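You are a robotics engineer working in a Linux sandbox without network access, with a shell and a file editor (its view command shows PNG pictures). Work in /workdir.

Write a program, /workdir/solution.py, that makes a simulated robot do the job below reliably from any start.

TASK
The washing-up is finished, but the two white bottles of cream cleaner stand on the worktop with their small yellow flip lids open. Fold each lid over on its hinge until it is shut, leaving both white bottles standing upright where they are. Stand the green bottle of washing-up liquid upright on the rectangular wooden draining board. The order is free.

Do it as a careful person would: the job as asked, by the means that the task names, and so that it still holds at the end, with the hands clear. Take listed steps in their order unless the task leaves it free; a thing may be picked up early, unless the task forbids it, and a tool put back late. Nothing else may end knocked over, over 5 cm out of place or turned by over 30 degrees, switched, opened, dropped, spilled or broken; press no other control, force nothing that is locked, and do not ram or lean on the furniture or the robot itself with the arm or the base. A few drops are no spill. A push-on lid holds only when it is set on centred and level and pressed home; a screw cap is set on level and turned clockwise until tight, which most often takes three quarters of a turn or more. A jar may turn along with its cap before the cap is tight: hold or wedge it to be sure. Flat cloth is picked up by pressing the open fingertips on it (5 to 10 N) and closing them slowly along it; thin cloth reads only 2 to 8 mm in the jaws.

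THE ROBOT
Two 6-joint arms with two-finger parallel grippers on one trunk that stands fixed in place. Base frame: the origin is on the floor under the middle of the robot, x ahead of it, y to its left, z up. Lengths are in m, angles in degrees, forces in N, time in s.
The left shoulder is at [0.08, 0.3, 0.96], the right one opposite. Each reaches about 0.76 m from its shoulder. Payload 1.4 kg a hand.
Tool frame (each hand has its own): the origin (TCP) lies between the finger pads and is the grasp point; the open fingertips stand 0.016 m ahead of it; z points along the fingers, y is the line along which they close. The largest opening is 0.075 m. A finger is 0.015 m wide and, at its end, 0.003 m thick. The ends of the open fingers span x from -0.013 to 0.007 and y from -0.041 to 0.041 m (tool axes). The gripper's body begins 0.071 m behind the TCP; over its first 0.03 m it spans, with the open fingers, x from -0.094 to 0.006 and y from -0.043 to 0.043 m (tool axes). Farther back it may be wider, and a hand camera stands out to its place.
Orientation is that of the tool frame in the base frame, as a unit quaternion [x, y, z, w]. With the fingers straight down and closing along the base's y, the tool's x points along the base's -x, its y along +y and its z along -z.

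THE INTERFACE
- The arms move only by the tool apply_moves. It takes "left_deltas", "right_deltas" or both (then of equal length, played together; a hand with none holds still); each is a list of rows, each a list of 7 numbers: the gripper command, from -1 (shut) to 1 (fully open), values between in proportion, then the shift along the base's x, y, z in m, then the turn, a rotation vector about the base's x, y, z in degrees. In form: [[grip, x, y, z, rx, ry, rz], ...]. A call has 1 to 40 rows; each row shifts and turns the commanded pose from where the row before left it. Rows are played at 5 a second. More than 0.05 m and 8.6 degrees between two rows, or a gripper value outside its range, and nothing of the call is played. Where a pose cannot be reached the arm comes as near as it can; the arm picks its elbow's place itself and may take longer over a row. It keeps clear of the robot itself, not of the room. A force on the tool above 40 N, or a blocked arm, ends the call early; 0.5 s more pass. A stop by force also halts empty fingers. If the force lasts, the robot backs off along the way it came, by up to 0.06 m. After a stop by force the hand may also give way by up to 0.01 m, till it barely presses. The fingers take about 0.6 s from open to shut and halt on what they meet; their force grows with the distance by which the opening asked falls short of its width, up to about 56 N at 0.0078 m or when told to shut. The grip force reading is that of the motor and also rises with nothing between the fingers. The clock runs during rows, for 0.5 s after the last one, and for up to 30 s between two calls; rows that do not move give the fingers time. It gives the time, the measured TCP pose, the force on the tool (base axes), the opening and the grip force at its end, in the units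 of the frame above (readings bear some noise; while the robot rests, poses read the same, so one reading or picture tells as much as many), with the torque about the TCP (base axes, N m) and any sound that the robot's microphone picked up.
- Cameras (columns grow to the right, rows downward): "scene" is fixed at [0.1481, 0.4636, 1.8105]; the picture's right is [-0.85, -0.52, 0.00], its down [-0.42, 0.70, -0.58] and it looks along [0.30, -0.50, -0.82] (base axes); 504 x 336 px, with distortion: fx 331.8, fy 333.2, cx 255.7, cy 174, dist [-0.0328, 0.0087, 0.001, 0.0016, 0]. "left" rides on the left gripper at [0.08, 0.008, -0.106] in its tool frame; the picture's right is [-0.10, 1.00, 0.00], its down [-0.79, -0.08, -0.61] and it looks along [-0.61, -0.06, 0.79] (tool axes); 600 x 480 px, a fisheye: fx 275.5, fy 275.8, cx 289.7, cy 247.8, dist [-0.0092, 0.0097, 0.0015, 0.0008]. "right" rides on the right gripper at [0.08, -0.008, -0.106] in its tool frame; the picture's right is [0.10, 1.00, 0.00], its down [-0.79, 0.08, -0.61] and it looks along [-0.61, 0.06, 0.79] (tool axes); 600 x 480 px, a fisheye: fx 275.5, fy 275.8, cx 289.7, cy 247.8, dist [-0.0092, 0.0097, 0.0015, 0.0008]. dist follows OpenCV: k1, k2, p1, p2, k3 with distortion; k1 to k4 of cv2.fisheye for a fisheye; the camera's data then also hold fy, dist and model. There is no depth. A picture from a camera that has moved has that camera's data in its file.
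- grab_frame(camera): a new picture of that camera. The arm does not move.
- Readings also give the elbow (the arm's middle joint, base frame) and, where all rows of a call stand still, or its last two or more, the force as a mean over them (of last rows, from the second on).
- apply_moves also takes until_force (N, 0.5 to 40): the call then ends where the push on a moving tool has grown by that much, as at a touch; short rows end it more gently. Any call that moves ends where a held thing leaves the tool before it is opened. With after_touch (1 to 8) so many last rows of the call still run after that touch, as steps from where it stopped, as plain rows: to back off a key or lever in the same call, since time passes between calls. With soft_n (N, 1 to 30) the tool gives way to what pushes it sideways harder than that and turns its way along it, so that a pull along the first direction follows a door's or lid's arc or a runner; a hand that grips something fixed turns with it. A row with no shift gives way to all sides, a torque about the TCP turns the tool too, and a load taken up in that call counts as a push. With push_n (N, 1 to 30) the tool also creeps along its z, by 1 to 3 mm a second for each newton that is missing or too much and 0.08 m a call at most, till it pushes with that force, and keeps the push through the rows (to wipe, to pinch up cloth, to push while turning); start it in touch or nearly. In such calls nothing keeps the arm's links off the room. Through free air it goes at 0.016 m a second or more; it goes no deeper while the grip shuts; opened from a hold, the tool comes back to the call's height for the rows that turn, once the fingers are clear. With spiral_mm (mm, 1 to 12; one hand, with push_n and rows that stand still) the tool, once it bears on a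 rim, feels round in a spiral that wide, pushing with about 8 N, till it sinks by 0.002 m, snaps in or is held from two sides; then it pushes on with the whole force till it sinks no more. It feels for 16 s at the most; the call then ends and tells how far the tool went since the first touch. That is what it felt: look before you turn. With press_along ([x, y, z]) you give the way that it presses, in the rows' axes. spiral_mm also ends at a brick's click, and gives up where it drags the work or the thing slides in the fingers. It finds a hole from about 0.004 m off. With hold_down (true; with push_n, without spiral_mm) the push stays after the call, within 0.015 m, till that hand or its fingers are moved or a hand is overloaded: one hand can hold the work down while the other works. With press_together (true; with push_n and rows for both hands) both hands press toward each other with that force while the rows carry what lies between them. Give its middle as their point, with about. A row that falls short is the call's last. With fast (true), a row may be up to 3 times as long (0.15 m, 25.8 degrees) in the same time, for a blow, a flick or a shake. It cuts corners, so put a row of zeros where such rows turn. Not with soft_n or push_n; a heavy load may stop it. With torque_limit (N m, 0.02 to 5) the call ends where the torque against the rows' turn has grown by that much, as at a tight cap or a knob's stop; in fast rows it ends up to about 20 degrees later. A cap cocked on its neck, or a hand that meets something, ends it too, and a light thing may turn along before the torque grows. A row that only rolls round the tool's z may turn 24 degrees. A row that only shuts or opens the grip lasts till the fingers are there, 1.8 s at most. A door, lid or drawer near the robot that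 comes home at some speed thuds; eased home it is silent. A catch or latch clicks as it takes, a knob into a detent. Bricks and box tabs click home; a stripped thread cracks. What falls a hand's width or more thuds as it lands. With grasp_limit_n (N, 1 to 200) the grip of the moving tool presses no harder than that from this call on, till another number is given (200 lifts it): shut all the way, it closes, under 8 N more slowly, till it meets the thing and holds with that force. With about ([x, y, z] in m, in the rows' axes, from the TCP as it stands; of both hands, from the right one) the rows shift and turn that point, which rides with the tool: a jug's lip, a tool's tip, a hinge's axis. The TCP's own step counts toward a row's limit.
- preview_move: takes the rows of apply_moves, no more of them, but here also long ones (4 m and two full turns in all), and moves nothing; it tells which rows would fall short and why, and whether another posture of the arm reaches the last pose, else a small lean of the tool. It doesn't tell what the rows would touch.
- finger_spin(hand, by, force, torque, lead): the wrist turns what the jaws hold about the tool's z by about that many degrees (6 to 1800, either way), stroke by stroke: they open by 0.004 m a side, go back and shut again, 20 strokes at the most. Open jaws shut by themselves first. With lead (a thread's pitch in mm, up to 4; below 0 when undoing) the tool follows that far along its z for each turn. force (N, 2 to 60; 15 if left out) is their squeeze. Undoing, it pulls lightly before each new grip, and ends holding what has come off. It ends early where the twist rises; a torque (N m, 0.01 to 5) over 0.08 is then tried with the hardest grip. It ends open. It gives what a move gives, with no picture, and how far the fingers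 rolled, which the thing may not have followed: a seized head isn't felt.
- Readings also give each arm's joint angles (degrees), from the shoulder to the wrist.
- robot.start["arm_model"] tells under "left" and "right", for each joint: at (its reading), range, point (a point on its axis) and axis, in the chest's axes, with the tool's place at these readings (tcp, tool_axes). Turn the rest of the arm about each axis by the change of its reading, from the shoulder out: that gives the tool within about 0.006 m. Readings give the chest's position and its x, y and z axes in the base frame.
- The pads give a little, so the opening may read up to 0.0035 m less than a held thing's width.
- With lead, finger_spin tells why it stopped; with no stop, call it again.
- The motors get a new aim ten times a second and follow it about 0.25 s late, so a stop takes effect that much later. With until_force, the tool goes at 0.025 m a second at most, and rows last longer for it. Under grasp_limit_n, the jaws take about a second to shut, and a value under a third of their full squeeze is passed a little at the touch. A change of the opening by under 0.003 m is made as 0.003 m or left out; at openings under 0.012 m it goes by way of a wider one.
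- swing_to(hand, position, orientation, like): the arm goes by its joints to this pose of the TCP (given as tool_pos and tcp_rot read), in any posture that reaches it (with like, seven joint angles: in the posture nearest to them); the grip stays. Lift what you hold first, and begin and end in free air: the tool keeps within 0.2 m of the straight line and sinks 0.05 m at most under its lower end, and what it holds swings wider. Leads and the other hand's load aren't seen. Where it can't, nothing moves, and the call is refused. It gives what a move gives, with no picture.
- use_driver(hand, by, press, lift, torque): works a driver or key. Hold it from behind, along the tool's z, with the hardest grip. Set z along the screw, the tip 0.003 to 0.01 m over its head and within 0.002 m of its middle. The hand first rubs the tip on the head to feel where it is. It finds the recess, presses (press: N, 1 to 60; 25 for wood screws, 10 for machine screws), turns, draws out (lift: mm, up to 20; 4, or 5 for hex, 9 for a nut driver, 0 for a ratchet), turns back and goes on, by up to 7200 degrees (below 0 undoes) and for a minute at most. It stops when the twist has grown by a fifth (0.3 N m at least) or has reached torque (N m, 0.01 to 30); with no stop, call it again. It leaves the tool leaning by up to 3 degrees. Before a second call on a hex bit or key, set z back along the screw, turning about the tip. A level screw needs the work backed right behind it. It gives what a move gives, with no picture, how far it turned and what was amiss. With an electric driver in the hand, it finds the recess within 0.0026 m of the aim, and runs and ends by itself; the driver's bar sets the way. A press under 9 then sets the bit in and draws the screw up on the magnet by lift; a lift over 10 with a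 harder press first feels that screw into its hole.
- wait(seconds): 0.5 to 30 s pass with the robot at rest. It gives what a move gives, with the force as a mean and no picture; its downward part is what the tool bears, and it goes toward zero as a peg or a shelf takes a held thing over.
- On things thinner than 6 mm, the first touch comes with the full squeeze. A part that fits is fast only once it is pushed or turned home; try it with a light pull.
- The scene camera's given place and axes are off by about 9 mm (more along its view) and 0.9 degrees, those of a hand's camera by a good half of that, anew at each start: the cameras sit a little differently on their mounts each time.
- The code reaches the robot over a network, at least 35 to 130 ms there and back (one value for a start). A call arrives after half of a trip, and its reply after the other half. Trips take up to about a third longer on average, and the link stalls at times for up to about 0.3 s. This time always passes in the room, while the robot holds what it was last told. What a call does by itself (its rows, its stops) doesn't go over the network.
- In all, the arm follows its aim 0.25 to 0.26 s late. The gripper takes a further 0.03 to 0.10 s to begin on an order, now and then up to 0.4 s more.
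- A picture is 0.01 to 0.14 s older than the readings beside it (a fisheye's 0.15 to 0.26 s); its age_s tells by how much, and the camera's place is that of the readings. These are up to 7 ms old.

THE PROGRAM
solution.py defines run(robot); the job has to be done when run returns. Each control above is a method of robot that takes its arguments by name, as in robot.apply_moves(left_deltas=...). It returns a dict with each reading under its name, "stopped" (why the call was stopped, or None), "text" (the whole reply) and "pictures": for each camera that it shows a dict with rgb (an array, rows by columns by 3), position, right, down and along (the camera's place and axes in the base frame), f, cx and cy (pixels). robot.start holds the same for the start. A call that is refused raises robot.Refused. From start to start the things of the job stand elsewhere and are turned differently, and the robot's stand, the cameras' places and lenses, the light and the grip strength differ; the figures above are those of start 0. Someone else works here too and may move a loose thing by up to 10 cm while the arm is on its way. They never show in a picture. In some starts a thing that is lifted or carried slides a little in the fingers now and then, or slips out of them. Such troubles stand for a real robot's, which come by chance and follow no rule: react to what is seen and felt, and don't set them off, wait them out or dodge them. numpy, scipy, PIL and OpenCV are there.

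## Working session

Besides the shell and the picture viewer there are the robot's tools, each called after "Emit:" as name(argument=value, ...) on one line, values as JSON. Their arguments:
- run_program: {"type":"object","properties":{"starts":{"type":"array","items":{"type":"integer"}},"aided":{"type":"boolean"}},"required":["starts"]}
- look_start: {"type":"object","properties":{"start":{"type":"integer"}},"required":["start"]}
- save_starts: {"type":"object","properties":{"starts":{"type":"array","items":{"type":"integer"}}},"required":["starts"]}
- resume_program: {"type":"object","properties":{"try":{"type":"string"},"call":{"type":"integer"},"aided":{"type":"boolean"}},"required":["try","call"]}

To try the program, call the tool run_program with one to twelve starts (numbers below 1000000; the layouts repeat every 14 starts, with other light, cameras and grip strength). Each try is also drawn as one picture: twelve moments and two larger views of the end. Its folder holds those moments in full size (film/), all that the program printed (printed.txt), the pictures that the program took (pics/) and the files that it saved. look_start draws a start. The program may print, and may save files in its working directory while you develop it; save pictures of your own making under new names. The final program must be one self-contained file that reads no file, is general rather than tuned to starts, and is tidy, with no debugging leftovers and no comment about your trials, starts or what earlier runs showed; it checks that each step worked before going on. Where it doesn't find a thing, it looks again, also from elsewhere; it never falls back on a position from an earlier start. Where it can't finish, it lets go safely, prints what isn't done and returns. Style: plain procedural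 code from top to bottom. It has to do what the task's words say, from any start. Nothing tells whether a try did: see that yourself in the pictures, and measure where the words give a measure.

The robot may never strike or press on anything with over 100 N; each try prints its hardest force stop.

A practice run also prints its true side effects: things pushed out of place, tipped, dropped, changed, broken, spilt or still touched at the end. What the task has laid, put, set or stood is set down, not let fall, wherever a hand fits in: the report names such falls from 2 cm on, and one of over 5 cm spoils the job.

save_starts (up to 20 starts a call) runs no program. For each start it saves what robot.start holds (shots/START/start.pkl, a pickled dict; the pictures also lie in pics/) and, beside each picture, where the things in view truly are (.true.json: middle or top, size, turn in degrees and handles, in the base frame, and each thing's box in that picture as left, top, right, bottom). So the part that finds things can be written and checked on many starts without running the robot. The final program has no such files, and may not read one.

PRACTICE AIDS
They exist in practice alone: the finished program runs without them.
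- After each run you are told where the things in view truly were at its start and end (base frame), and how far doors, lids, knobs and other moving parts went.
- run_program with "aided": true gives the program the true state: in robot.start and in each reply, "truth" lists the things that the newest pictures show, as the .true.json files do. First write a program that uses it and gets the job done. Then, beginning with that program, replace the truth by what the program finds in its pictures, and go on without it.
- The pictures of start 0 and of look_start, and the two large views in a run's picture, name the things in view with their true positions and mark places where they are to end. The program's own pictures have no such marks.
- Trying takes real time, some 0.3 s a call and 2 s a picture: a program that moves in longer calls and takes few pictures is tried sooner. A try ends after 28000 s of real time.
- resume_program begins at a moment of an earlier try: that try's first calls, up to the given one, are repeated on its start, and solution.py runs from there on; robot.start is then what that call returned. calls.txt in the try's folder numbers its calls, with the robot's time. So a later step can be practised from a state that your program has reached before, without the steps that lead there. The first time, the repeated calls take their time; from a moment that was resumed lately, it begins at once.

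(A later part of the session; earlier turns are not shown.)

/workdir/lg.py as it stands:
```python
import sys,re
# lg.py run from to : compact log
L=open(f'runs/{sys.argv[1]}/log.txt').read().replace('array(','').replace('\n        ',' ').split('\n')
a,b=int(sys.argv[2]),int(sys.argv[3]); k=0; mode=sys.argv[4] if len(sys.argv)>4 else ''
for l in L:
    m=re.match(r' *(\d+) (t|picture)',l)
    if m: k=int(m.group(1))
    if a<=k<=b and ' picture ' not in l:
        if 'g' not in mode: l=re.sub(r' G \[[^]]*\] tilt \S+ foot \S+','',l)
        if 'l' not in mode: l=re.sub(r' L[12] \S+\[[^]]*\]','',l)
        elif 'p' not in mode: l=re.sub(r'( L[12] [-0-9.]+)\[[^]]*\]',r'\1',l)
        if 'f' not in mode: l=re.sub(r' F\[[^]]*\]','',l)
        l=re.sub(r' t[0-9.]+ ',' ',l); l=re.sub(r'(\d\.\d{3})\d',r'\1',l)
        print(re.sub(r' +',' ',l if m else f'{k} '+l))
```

View /workdir/tmp/m.png

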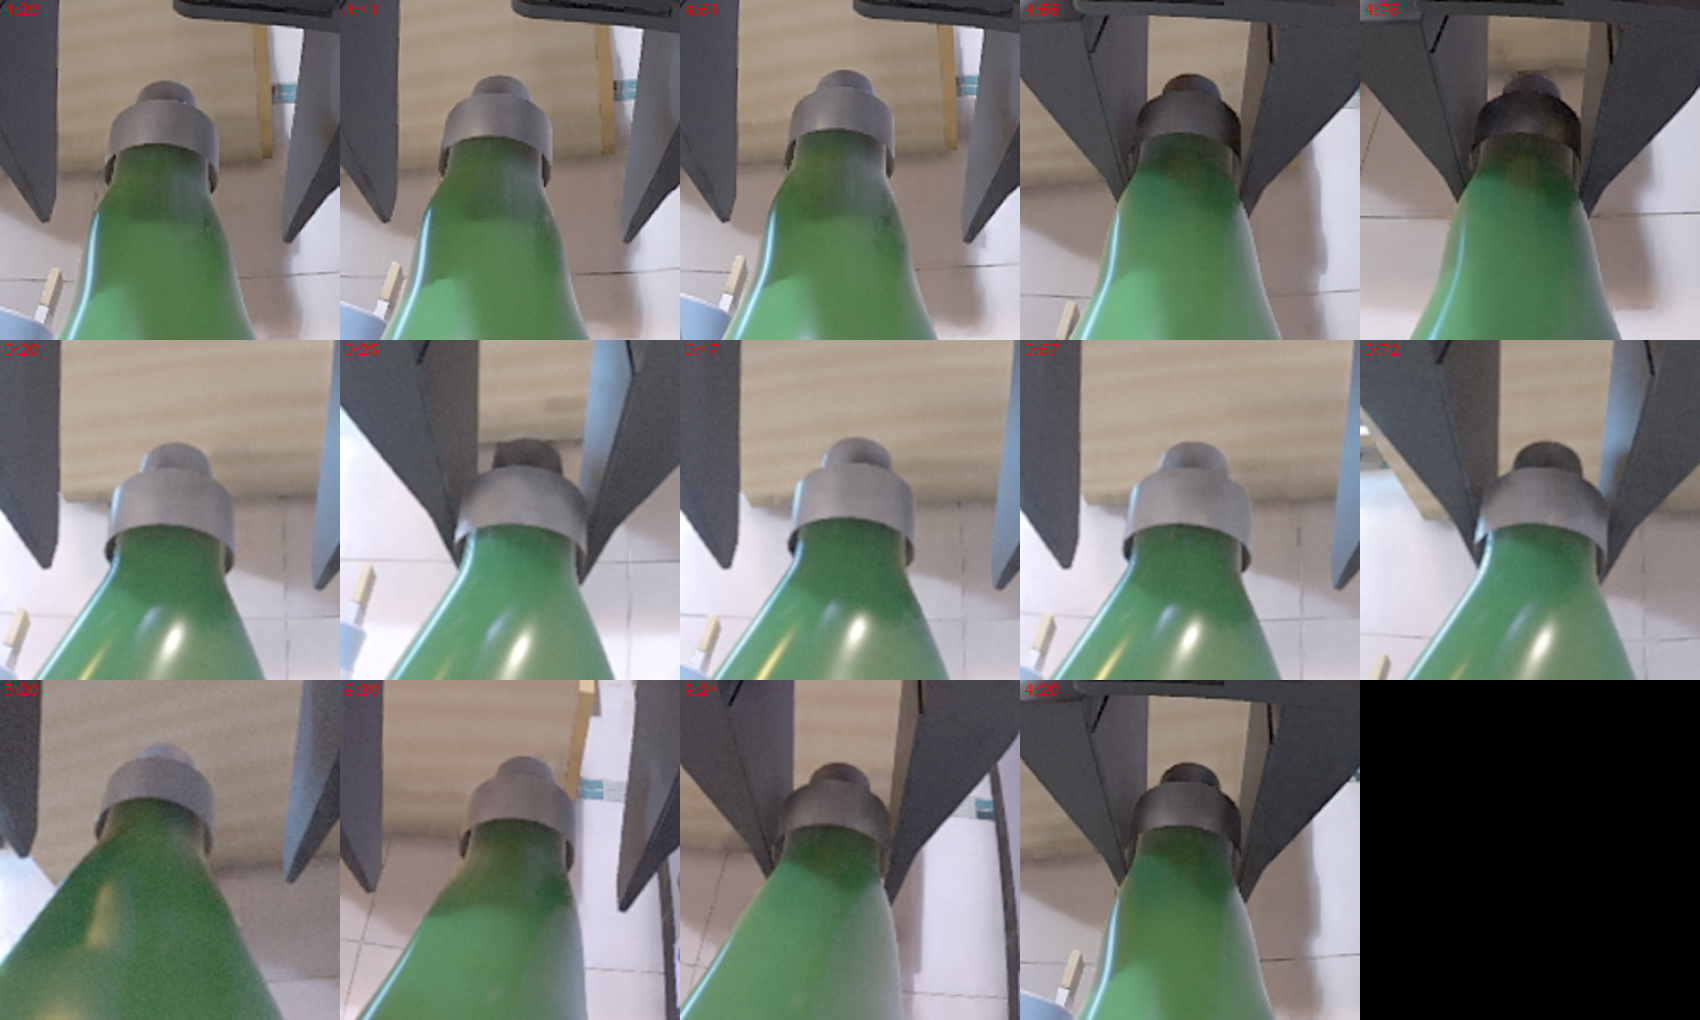

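```bash
cd /workdir
python3 lg.py 019_start7 0 46 g | grep -v " l n" | cut -c1-150 | sed -n '4,60p'; grep -n "camera_mount" -B1 runs/019_start{2,3,8}/log.txt | grep -v "^--" | cut -d: -f3- | tr -s ' ' | tr '\n' ' '; for s in 2 3 8; do grep -B1 camera_mount runs/019_start$s/log.txt | grep -v "^--" | tr -s ' \n' ' '; echo; done
```

```text
 7 r n2 g1.00 d[ 1 0 -3] r[0 0 0] -> [ 0.270 -0.280 1.139] y-0.5 d37.8 r-0.4 w0.074/0 G [0.459, -0.127, 1.012] tilt 0 foot 0.9
8 camera_mount 0.963146341463414
10 camera_mount 0.914341463414634
 11 r n6 g1.00 d[40 81 80] r[0 0 5] -> [ 0.311 -0.199 1.217] y4.9 d37.7 r0.0 w0.074/0 G [0.459, -0.127, 1.012] tilt 0 foot 0.9
12 find_green [ 0.442 -0.127 1.074 -0.596 -0.157 118.040]
12 find_green [ 0.471 -0.12 1.096 -0.069 -0.052 124.782]
12 find_green [ 0.459 -0.154 1.053 0.676 -1.092 102.769]
12 find_green [ 0.447 -0.135 1.081 -1.382 -0.494 114.122]
12 find_whites [[0.534, 0.204, 1.105]), [0.522, 0. , 1.105])]
12 find_board ([ 0.745, -0.05 , 0.91 ]), [ 0., -1., 0.]))
 13 r n5 g1.00 d[ 8 9 -112] r[ 2 -8 18] -> [ 0.318 -0.19 1.108] y22.3 d30.3 r0.1 w0.074/0 G [0.459, -0.127, 1.012] tilt 0 foot 0.9
14 find_green [ 0.456 -0.128 1.084 -1.999 -0.083 124.376]
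 15 r n6 g1.00 d[ 69 32 -19] r[ 12 -28 1] -> [ 0.388 -0.158 1.091] y23.6 d-0.1 r-0.1 w0.074/0 G [0.459, -0.127, 1.012] tilt 0 foot 0.9
16 find_green None
 17 r n3 g1.00 d[-46 -20 0] r[0 0 0] -> [ 0.343 -0.178 1.093] y23.7 d-0.8 r-0.2 w0.074/0 G [0.459, -0.127, 1.012] tilt 0 foot 0.9
 18 r n8 g1.00 d[ -74 -102 46] r[ -8 38 -23] -> [ 0.268 -0.279 1.132] y0.2 d38.4 r-0.1 w0.074/0 G [0.459, -0.127, 1.012] tilt 0 foot 0.9
 19 r n2 g1.00 d[ 2 -1 7] r[0 0 0] -> [ 0.271 -0.280 1.140] y-0.2 d38.3 r-0.1 w0.074/0 G [0.459, -0.127, 1.012] tilt 0 foot 0.9
 23 r n5 g1.00 d[39 81 79] r[0 0 5] -> [ 0.308 -0.2 1.220] y5.8 d38.0 r0.4 w0.074/0 G [0.459, -0.127, 1.012] tilt 0 foot 0.9
24 find_green [ 0.442 -0.129 1.072 -0.451 -0.015 119.739]
24 find_green [ 0.471 -0.119 1.096 -0.093 -0.133 124.329 ]
24 find_green [ 0.462 -0.160 1.050 0.559 -0.878 102.973]
24 find_green [ 0.447 -0.135 1.081 -1.296 -0.597 114.333]
24 find_whites [[0.538, 0.208, 1.105]), [0.522, 0. , 1.105])]
24 find_board ([ 0.745, -0.049, 0.91 ]), [ 0., -1., 0.]))
 25 r n5 g1.00 d[ 10 10 -114] r[ 2 -8 18] -> [ 0.318 -0.190 1.107] y22.3 d30.3 r0.1 w0.074/0 G [0.459, -0.127, 1.012] tilt 0 foot 0.9
26 find_green [ 0.455 -0.127 1.083 -2.165 0.109 124.362 ]
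 27 r n6 g1.00 d[ 69 34 -19] r[ 12 -28 1] -> [ 0.387 -0.157 1.091 ] y23.8 d-0.3 r-0.1 w0.074/0 G [0.459, -0.127, 1.012] tilt 0 foot 0.9
28 find_green None
 29 r n3 g1.00 d[-46 -20 0] r[0 0 0] -> [ 0.343 -0.176 1.094] y23.8 d-1.2 r-0.1 w0.074/0 G [0.459, -0.127, 1.012] tilt 0 foot 0.9
 30 r n8 g1.00 d[ -73 -103 45] r[ -8 39 -23] -> [ 0.269 -0.280 1.131] y-0.2 d38.6 r-0.5 w0.074/0 G [0.459, -0.127, 1.012] tilt 0 foot 0.9
 31 r n2 g1.00 d[0 0 9] r[ 0 -1 0] -> [ 0.269 -0.280 1.140] y0.1 d38.2 r-0.3 w0.074/0 G [0.459, -0.127, 1.012] tilt 0 foot 0.9
 35 r n5 g1.00 d[40 80 80] r[0 0 5] -> [ 0.308 -0.199 1.219] y5.6 d38.2 r0.6 w0.074/0 G [0.459, -0.127, 1.012] tilt 0 foot 0.9
36 find_green [ 0.442 -0.129 1.072 -0.378 -0.399 126.723]
36 find_green [ 0.471 -0.120 1.096 -0.200 -0.063 124.448]
36 find_green [ 0.459 -0.157 1.052 0.817 -1.310 105.811]
36 find_green [ 0.424 -0.141 1.093 -1.831 -0.126 138.093 ]
36 find_whites [[0.498, 0.172, 1.105]), [ 0.502, -0.004, 1.105])]
36 find_board ([ 0.708, -0.049, 0.91 ]), [ 0., -1., 0.]))
 37 r n5 g1.00 d[ -12 2 -101] r[ 1 -8 18] -> [ 0.296 -0.198 1.121] y23.0 d30.1 r0.3 w0.074/0 G [0.459, -0.127, 1.012] tilt 0 foot 0.9
38 find_green [ 0.455 -0.128 1.082 -1.717 -0.084 115.018]
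 39 r n6 g1.00 d[ 90 41 -35] r[ 12 -28 1] -> [ 0.387 -0.157 1.087] y23.4 d-0.1 r-0.1 w0.074/0 G [0.459, -0.127, 1.012] tilt 0 foot 0.9
40 find_green [ 0.468 -0.127 1.086 -2.096 -0.242 107.164]
 41 r n5 g1.00 d[45 14 4] r[ 0 0 -1] -> [ 0.429 -0.145 1.083] y22.8 d0.7 r-0.2 w0.074/0 G [0.459, -0.127, 1.012] tilt 0 foot 0.9
42 find_green [ 0.469 -0.128 1.088 -2.334 0.062 112.387 ]
 43 r n4 g1.00 d[40 17 10] r[ 0 -1 0] -> [ 0.469 -0.127 1.095] y22.8 d0.0 r-0.2 w0.074/0 G [0.459, -0.127, 1.012] tilt 0 foot 0.9
44 find_green [ 0.470 -0.130 1.090 -1.475 1.103 110.850]
 45 r n4 g-1.00 d[0 0 0] r[0 0 0] -> [ 0.469 -0.128 1.095] y22.7 d0.0 r-0.2 w0.030/60 G [0.459, -0.126, 1.013] tilt 0 foot 0.9
 46 r n7 g-1.00 d[ 0 0 56] r[ 4 -10 0] -> [ 0.471 -0.127 1.099] y22.9 d-1.1 r-0.1 w0.030/60 G [0.462, -0.126, 1.014] tilt 1 foot 0.901
runs/019_start2/log.txt-8- 8 picture right  camera_mount 0.9146341463414634 runs/019_start2/log.txt-11- 10 picture left  camera_mount 0.8414634146341463 runs/019_start2/log.txt-67- 49 picture left  camera_mount 0.8414634146341463 runs/019_start2/log.txt-79- 54 picture left  camera_mount 0.7804878048780488 runs/019_start2/log.txt-83- 56 picture left  camera_mount 0.7926829268292683 runs/019_start3/log.txt-8- 8 picture right  camera_mount 0.975609756097561 runs/019_start3/log.txt-11- 10 picture left  camera_mount 0.34146341463414637 runs/019_start3/log.txt-70- 51 picture left  camera_mount 0.5975609756097561 runs/019_start3/log.txt-82- 56 picture left  camera_mount 0.9024390243902439 runs/019_start8/log.txt-11- 11 picture right  camera_mount 1.0 runs/019_start8/log.txt-14- 13 picture left  camera_mount 0.8048780487804879 runs/019_start8/log.txt-78- 57 picture left  camera_mount 0.8048780487804879 runs/019_start8/log.txt-90- 64 picture left  camera_mount 0.975609756097561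  8 picture right camera_mount 0.9146341463414634 10 picture left camera_mount 0.8414634146341463 49 picture left camera_mount 0.8414634146341463 54 picture left camera_mount 0.7804878048780488 56 picture left camera_mount 0.7926829268292683 
 8 picture right camera_mount 0.975609756097561 10 picture left camera_mount 0.34146341463414637 51 picture left camera_mount 0.5975609756097561 56 picture left camera_mount 0.9024390243902439 
 11 picture right camera_mount 1.0 13 picture left camera_mount 0.8048780487804879 57 picture left camera_mount 0.8048780487804879 64 picture left camera_mount 0.975609756097561 
```

```bash
cd /workdir && cat p1.py
```

```text
"""Stands the washing-up liquid on the draining board and shuts the two flip lids."""
import cv2
import numpy as np
from scipy.ndimage import map_coordinates
from scipy.spatial import ConvexHull
from scipy.spatial.transform import Rotation

UP = np.array([0.0, 0.0, 1.0])
WORKTOP = 0.90
BOARD = np.array([0.34, 0.20, 0.02])

# A bottle's place is the middle of the top of its neck (green) or of its collar (white).
GREEN_HEIGHT = 0.196
WHITE_HEIGHT = 0.205
CAP_RADIUS = 0.0191
HINGE = np.array([-0.02, 0.0, 0.002])

# Sections through the green bottle: depth below its place, half width, half thickness.
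GREEN_SECTIONS = np.array([
    [0.196, 0.0317, 0.0194], [0.193, 0.0382, 0.0244], [0.166, 0.0396, 0.0250],
    [0.146, 0.0373, 0.0213], [0.123, 0.0342, 0.0195], [0.096, 0.0392, 0.0249],
    [0.081, 0.0396, 0.0246], [0.066, 0.0377, 0.0240], [0.046, 0.0290, 0.0188],
    [0.026, 0.0199, 0.0162], [0.011, 0.0133, 0.0129], [0.000, 0.0116, 0.0120]])

# Outline of a finger as its hand's camera sees it, in tool axes from the pad's face.
FINGER = np.array([
    [-0.0395, 0.0, -0.03], [-0.0057, 0.0, 0.0175], [0.0069, 0.0, 0.016],
    [0.0069, 0.0024, 0.016], [0.0084, 0.0062, -0.0126], [0.0084, 0.0177, -0.04]])

# What a white bottle shows: (colour, present or not, weight, points). A point is given from
# the bottle's place as (toward the camera, sideways, up) and is mirrored to the other side.
COLLAR = [
    ("yellow", True, 1.0, [(.018, .004, -.004), (.018, .004, -.011),
                           (.012, .015, -.004), (.012, .015, -.011)]),
    ("yellow", False, 1.0, [(0, .023, -.005), (0, .023, -.011), (0, .028, -.011)]),
    ("pale", True, 1.0, [(.018, .004, -.019), (.013, .012, -.021), (.02, .008, -.03)])]
BODY = [
    ("pale", True, 0.8, [(.02, .012, -.05), (.02, .012, -.1), (.02, .012, -.14)]),
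    ("pale", True, 0.5, [(.022, .01, -.196)]),
    ("pale", False, 0.3, [(.045, .01, -.21)])]

OPEN, TOGETHER, SHUT = 1.0, -0.95, -1.0
TIP = np.array([0.007, 0.0, 0.016])
LOOKOUTS = [(-0.2, 5), (-0.27, 12), (-0.12, -5)]    # the right hand's y and heading
SPOTS = [(0.09, 0.025), (0.1, 0.04), (0.115, 0.05)]  # along and across the board from its middle
LIFT = 0.042
SAG, DROOP = 0.056, 11.0    # how far the arm sinks and the wrist dips under the green bottle
ABOVE_LID = np.array([0.009, 0.0, 0.05])
STROKES = (0.06, 0.075, 0.09, 0.105, 0.12, 0.135, 0.149)


# ---------------------------------------------------------------- pictures

def unit(vectors):
    return vectors / (np.linalg.norm(vectors, axis=-1, keepdims=True) + 1e-12)


def turn_by(vector):
    """Rotation matrix of a rotation vector in degrees."""
    return Rotation.from_rotvec(vector, degrees=True).as_matrix()


def ramp(values, low, high):
    return np.clip((values - low) / (high - low), 0, 1)


def sample(image, pixels):
    """The image's values at the pixels; not a number outside it."""
    return map_coordinates(image, [pixels[..., 1], pixels[..., 0]], order=1, cval=np.nan)


def project(view, points):
    x, y, z = np.moveaxis((points - view["position"]) @ view["axes"].T, -1, 0)
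    k = view["dist"]
    if view["model"] == "fisheye":
        radius = np.hypot(x, y) + 1e-12
        angle = np.arctan2(radius, z)
        scale = angle * np.polyval([k[3], k[2], k[1], k[0], 1], angle ** 2) / radius
    else:
        scale = np.polyval([k[1], k[0], 1], (x * x + y * y) / z ** 2) / z
    return np.stack([x * scale * view["f"] + view["cx"], y * scale * view["fy"] + view["cy"]], -1)


def view_of(picture):
    """A picture with its camera's axes and a map from 0 to 1 for each colour."""
    r, g, b = np.moveaxis(cv2.GaussianBlur(picture["rgb"].astype(np.float32), (0, 0), 0.8), 2, 0)
    top = np.maximum(r, np.maximum(g, b))
    green = ramp((g - np.maximum(r, 0.3 * r + 0.7 * b)) / (g + 12), 0.05, 0.15)
    yellowish = (np.minimum(r, g) - b) / (top + 12)
    yellow = ramp(yellowish, 0.26, 0.40)
    pale = ramp(top, 70, 110) * (1 - yellow) * (1 - green)
    warmth = (r - b) / (r + 12)
    wood = (ramp(warmth, 0.10, 0.17) * ramp(g / (r + 1), 0.99, 0.94)
            * ramp((g - b) / (r + 12), 0.35, 0.28) * ramp(r, 60, 90))
    dark = ramp(top, 115, 85) * ramp(warmth, 0.17, 0.10) * (1 - green)
    axes = np.array([picture["right"], picture["down"], picture["along"]])
    return dict(picture, axes=axes, green=green, yellowish=yellowish, yellow=yellow, pale=pale,
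                wood=wood, dark=dark)


def solve(misfit, start, spread, widths):
    """Robust least squares that keeps near the start; widths are the inlier bands in turn."""
    start, spread = np.array(start, float), np.array(spread, float)
    values = start.copy()
    for width in np.repeat(widths, 2):
        errors = misfit(values)
        slopes = np.array([(misfit(values + d / 100) - errors) * 100 for d in np.diag(spread)])
        weights = 1 / (width + errors ** 2 / width) ** 2
        normal = (slopes * weights) @ slopes.T + np.eye(len(values))
        pull = (start - values) / spread - slopes @ (weights * errors)
        values += spread * np.linalg.solve(normal, pull)
    return values, misfit(values)


def camera_mount(view, position, axes, opening):
    """Place and axes of a hand's camera in its tool frame, from the open fingers' outline."""
    origin, frame = (view["position"] - position) @ axes, view["axes"] @ axes
    points, ways = [], []
    for side in (1, -1):
        corners = FINGER * [1, side, 1] + [0, side * opening / 2, 0]
        for a, b, count in zip(corners, corners[1:], (14, 3, 2, 10, 12)):
            points += [a + (b - a) * (i + 0.5) / count for i in range(count)]
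            ways += [side * (b - a)] * count
    points, ways = np.array(points), np.array(ways)
    grey = cv2.GaussianBlur(view["rgb"].max(2).astype(np.float32), (0, 0), 0.8)
    soft = cv2.GaussianBlur(np.sqrt(grey), (0, 0), 2)

    def camera(error):
        return dict(view, position=origin + error[:3] @ frame, axes=frame @ turn_by(error[3:]).T)

    def outline(error):
        trial = camera(error)
        pixels = project(trial, points)
        along = unit(project(trial, points + ways / 100) - pixels)
        return pixels, along[:, ::-1] * [1, -1]

    def contrast(error):
        pixels, out = outline(error)
        rise = sample(soft, pixels + 5 * out) - sample(soft, pixels - 5 * out)
        return np.nansum(np.minimum(rise, 3))

    across, deep = np.linspace(-0.018, 0.018, 13), np.linspace(-0.042, 0.042, 15)
    error = max((np.array([x, y, z, 0, 0, 0]) for x in across for y in across for z in deep),
                key=contrast)
    for reach in (10, 6, 3):
        pixels, out = outline(error)
        steps = np.arange(-reach, reach, 0.1)[:, None, None]
        rise = np.nan_to_num(sample(grey, pixels + (steps + 1) * out)
                             - sample(grey, pixels + (steps - 1) * out))
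        edges, clear = pixels + steps[rise.argmax(0), 0] * out, rise.max(0) > 8
        error, left = solve(lambda e: ((outline(e)[0] - edges) * out).sum(1)[clear], error,
                            [0.02, 0.02, 0.03, 0.2, 0.2, 0.2], (reach / 2, reach / 4))
    found = camera(error)
    return (found["position"], found["axes"]), np.sum(np.abs(left) < 1) / len(points)


# ---------------------------------------------------------------- finding things

def grid(middle, span, step):
    ranges = [np.arange(m - s, m + s + 1e-6, step) for m, s in zip(middle, span)]
    return np.stack(np.meshgrid(*ranges, indexing="ij"), -1)


def probe(view, colour, places, points):
    """The colour's map at points given from each place as (toward the camera, sideways, up)."""
    toward = unit((view["position"] - places) * [1, 1, 0])
    frames = np.stack([toward, np.cross(UP, toward), np.tile(UP, (len(places), 1))], 1)
    points = np.vstack([points, np.array(points) * [1, -1, 1]])
    return sample(view[colour], project(view, places[:, None] + points @ frames))


def likeness(view, pattern, places):
    """How well, from 0 to 1, the view shows the pattern at each of the places."""
    likely = sample(view["yellow"], project(view, places - 0.007 * UP)) > 0.5
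    scores = likely.astype(float)
    for colour, present, weight, points in pattern:
        shown = probe(view, colour, places[likely], points)
        agreement = np.nan_to_num(shown if present else 1 - shown, nan=0.6).mean(1)
        scores[likely] *= 1 - weight * (1 - agreement)
    return scores


def edge_points(view, mask):
    """The rims of a mask's patches, to a fraction of a pixel."""
    mask = mask.astype(np.uint8)
    rims = cv2.findContours(mask, cv2.RETR_EXTERNAL, cv2.CHAIN_APPROX_NONE)[0]
    pixels = np.vstack(rims)[:, 0].astype(float)
    soft = cv2.GaussianBlur(mask.astype(np.float32), (0, 0), 1.5)
    out = unit(np.stack([sample(soft, pixels - d) - sample(soft, pixels + d) for d in np.eye(2)], 1))
    steps = np.arange(-3, 4.1, 0.5)
    lines = pixels + steps[:, None, None] * np.nan_to_num(out)
    shades = np.stack([sample(view["rgb"][..., i].astype(np.float32), lines) for i in range(3)], -1)
    change = shades[-1] - shades[0]
    passed = np.clip(((shades - shades[0]) * change).sum(2) / ((change ** 2).sum(1) + 1e-6), 0, 1)
    edges = pixels + (steps[-1] - 0.25 * (passed[1:] + passed[:-1]).sum(0))[:, None] * out
    return edges[np.isfinite(edges).all(1)]


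def ring(a, b, height, x=0.0):
    angles = np.linspace(0, 2 * np.pi, 32, endpoint=False)
    return np.c_[x + a * np.cos(angles), b * np.sin(angles), np.full(32, height)]


def drum(radius, low, high, x=0.0):
    return np.vstack([ring(radius, radius, low, x), ring(radius, radius, high, x)])


def green_shape(values, from_above):
    """Convex pieces of the green body, and the white cap where it hides some of them."""
    rings = [ring(a, b, -depth) for depth, a, b in GREEN_SECTIONS]
    pieces = [np.vstack(rings[i:j + 1]) for i, j in ((0, 4), (4, 5), (5, 9), (9, 10), (10, 11))]
    return pieces, [drum(0.0145, 0, 0.016)] if from_above else []


def cap_shape(values, from_above):
    """Collar and lid of a white bottle, and the neck where it hides some of them."""
    lid = drum(CAP_RADIUS, -0.0018, 0.0076, 0.0194) @ turn_by([0, -values[6], 0]).T + HINGE
    return [drum(CAP_RADIUS, -0.0139, -0.0006), lid], [] if from_above else [drum(0.0185, -0.04, -0.0139)]


def frame_of(values):
    """Axes of a fitted thing; its values are place, lean about x and y, heading, lid angle."""
    return turn_by([values[3], values[4], 0]) @ turn_by(values[5] * UP)


def outline_distance(view, shape, values, pixels):
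    """How far the pixels lie outside what is visible of the shape."""
    frame = frame_of(values)

    def beyond(piece):
        sides = ConvexHull(project(view, values[:3] + piece @ frame.T)).equations
        return (pixels @ sides[:, :2].T + sides[:, 2]).max(1)

    pieces, covers = shape(values, view["position"][2] > values[2])
    distance = np.min([beyond(piece) for piece in pieces], 0)
    return np.max([distance] + [-beyond(cover) for cover in covers], 0)


def fit(view, edges, shape, start, spread, slack):
    """Fits the shape to edge points up to slack (m) off; also gives the length that agrees."""
    start = np.array(start, float)
    pixel = np.linalg.norm(start[:3] - view["position"]) / view["f"]
    edges = edges[np.abs(outline_distance(view, shape, start, edges)) < 2 * slack / pixel]
    widths = np.geomspace(slack / pixel, 0.8, 5)
    values, left = solve(lambda v: outline_distance(view, shape, v, edges), start, spread, widths)
    pixel = np.linalg.norm(values[:3] - view["position"]) / view["f"]
    return values, np.sum(np.abs(left) < 1.5) * pixel


def find_green(view, near, span, headings=(30, 90, 150)):
    """Place, lean and heading of the green bottle within near +- span, or None."""
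    places = grid(near, span, 0.006).reshape(-1, 3)
    places = places[sample(view["green"], project(view, places - 0.04 * UP)) > 0.5]
    if not len(places):
        return None
    depths = np.linspace(0.004, GREEN_HEIGHT - 0.002, 20)
    widths = np.interp(depths, GREEN_SECTIONS[::-1, 0], GREEN_SECTIONS[::-1, 1:].mean(1))
    points = [(0.5 * w, share * w, -d) for d, w in zip(depths, widths) for share in (0.25, 0.75)]
    label = np.tile(np.repeat(depths > 0.1, 2), 2)
    evidence = 2 * probe(view, "green", places, points) - 1 + label * probe(view, "pale", places, points)
    overlap = np.nansum(evidence, 1) / ((places - view["position"]) ** 2).sum(1)
    edges, spread = edge_points(view, view["green"] > 0.5), [0.02, 0.02, span[2] / 3 + 0.002, 0.5, 0.5, 40]
    values, length = max((fit(view, edges, green_shape, [*places[overlap.argmax()], 0, 0, heading], spread, 0.008)
                          for heading in headings), key=lambda result: result[1])
    return values if length > (0.15 if span[0] > 0.2 else 0.09) else None


def find_cap(view, near, span, heading, angles):
    """Place, lean, heading and lid angle of a white bottle's cap, or None."""
    places = grid(near, span, 0.003).reshape(-1, 3)
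    scores = likeness(view, COLLAR, places)
    if scores.max() < 0.4:
        return None
    best = places[scores.argmax()]
    beside = np.linalg.norm(np.cross(places - best, unit(best - view["position"])), axis=1)
    place = places[(beside < 0.01) & (scores > 0.9 * scores.max())].mean(0)
    starts = [place, near] if np.linalg.norm(place - near) < 0.02 else [place]
    edges = np.vstack([edge_points(view, view["yellowish"] > level) for level in (0.33, 0.16)])
    spread = [0.015, 0.015, 0.015, 3, 3, 5, 20]
    values, length = max((fit(view, edges, cap_shape, [*start, 0, 0, heading, angle], spread, slack)
                          for start in starts for angle in angles for slack in (0.004, 0.0015)),
                         key=lambda result: result[1])
    return values if length > 0.1 else None


def aimed(view, seen, true):
    """The view with its camera turned so that the point seen at one place lies at the other."""
    turn = np.cross(unit(seen - view["position"]), unit(true - view["position"]))
    return dict(view, axes=view["axes"] @ turn_by(np.degrees(turn)).T)


def find_whites(views):
    """Places of the (up to two) white bottles on which the views agree best, from the left."""
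    places = grid([0.55, 0, WORKTOP + WHITE_HEIGHT], [0.22, 0.6, 0.016], 0.004)
    total = 0
    for view in views:
        scores = likeness(view, COLLAR + BODY, places.reshape(-1, 3)).reshape(places.shape[:3])
        total += cv2.GaussianBlur(cv2.dilate(scores.max(2), np.ones((7, 7))), (0, 0), 2) / len(views)
    places, found = places.mean(2), []
    while len(found) < 2 and total.max() > 0.2:
        found.append(places[np.unravel_index(total.argmax(), total.shape)])
        total[np.linalg.norm(places - found[-1], axis=2) < 0.08] = 0
    return sorted(found, key=lambda place: -place[1])


def find_board(views):
    """Middle of the board and the way along it to the half that is free, or None."""
    cells = grid([0.7, 0, WORKTOP + BOARD[2] / 2], [0.3, 0.65, 0], 0.005)[:, :, 0]
    wood, dark = (np.array([np.nan_to_num(sample(view[colour], project(view, cells))) for view in views])
                  for colour in ("wood", "dark"))
    offsets = grid([0, 0, 0], [0.2, 0.2, 0], 0.005)[:, :, 0]
    ways = [turn_by(heading * UP)[0] for heading in range(0, 180, 3)]
    scores = []
    for way in ways:
        cover = (np.abs(offsets @ way) < BOARD[0] / 2) & (np.abs(offsets @ np.cross(UP, way)) < BOARD[1] / 2)
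        scores.append(cv2.filter2D((wood - dark).mean(0), -1, cover / cover.sum(), borderType=cv2.BORDER_CONSTANT))
    scores = np.array(scores)
    best = np.unravel_index(scores.argmax(), scores.shape)
    good = cells[scores[best[0]] > 0.97 * scores.max()]
    if scores.max() < 0.15:
        return None
    middle, way = good.mean(0), ways[best[0]]
    bare = [wood.mean(0)[np.linalg.norm(cells - middle - side * 0.09 * way, axis=2) < 0.05].mean()
            for side in (1, -1)]
    return middle, way if bare[0] > bare[1] else -way
```

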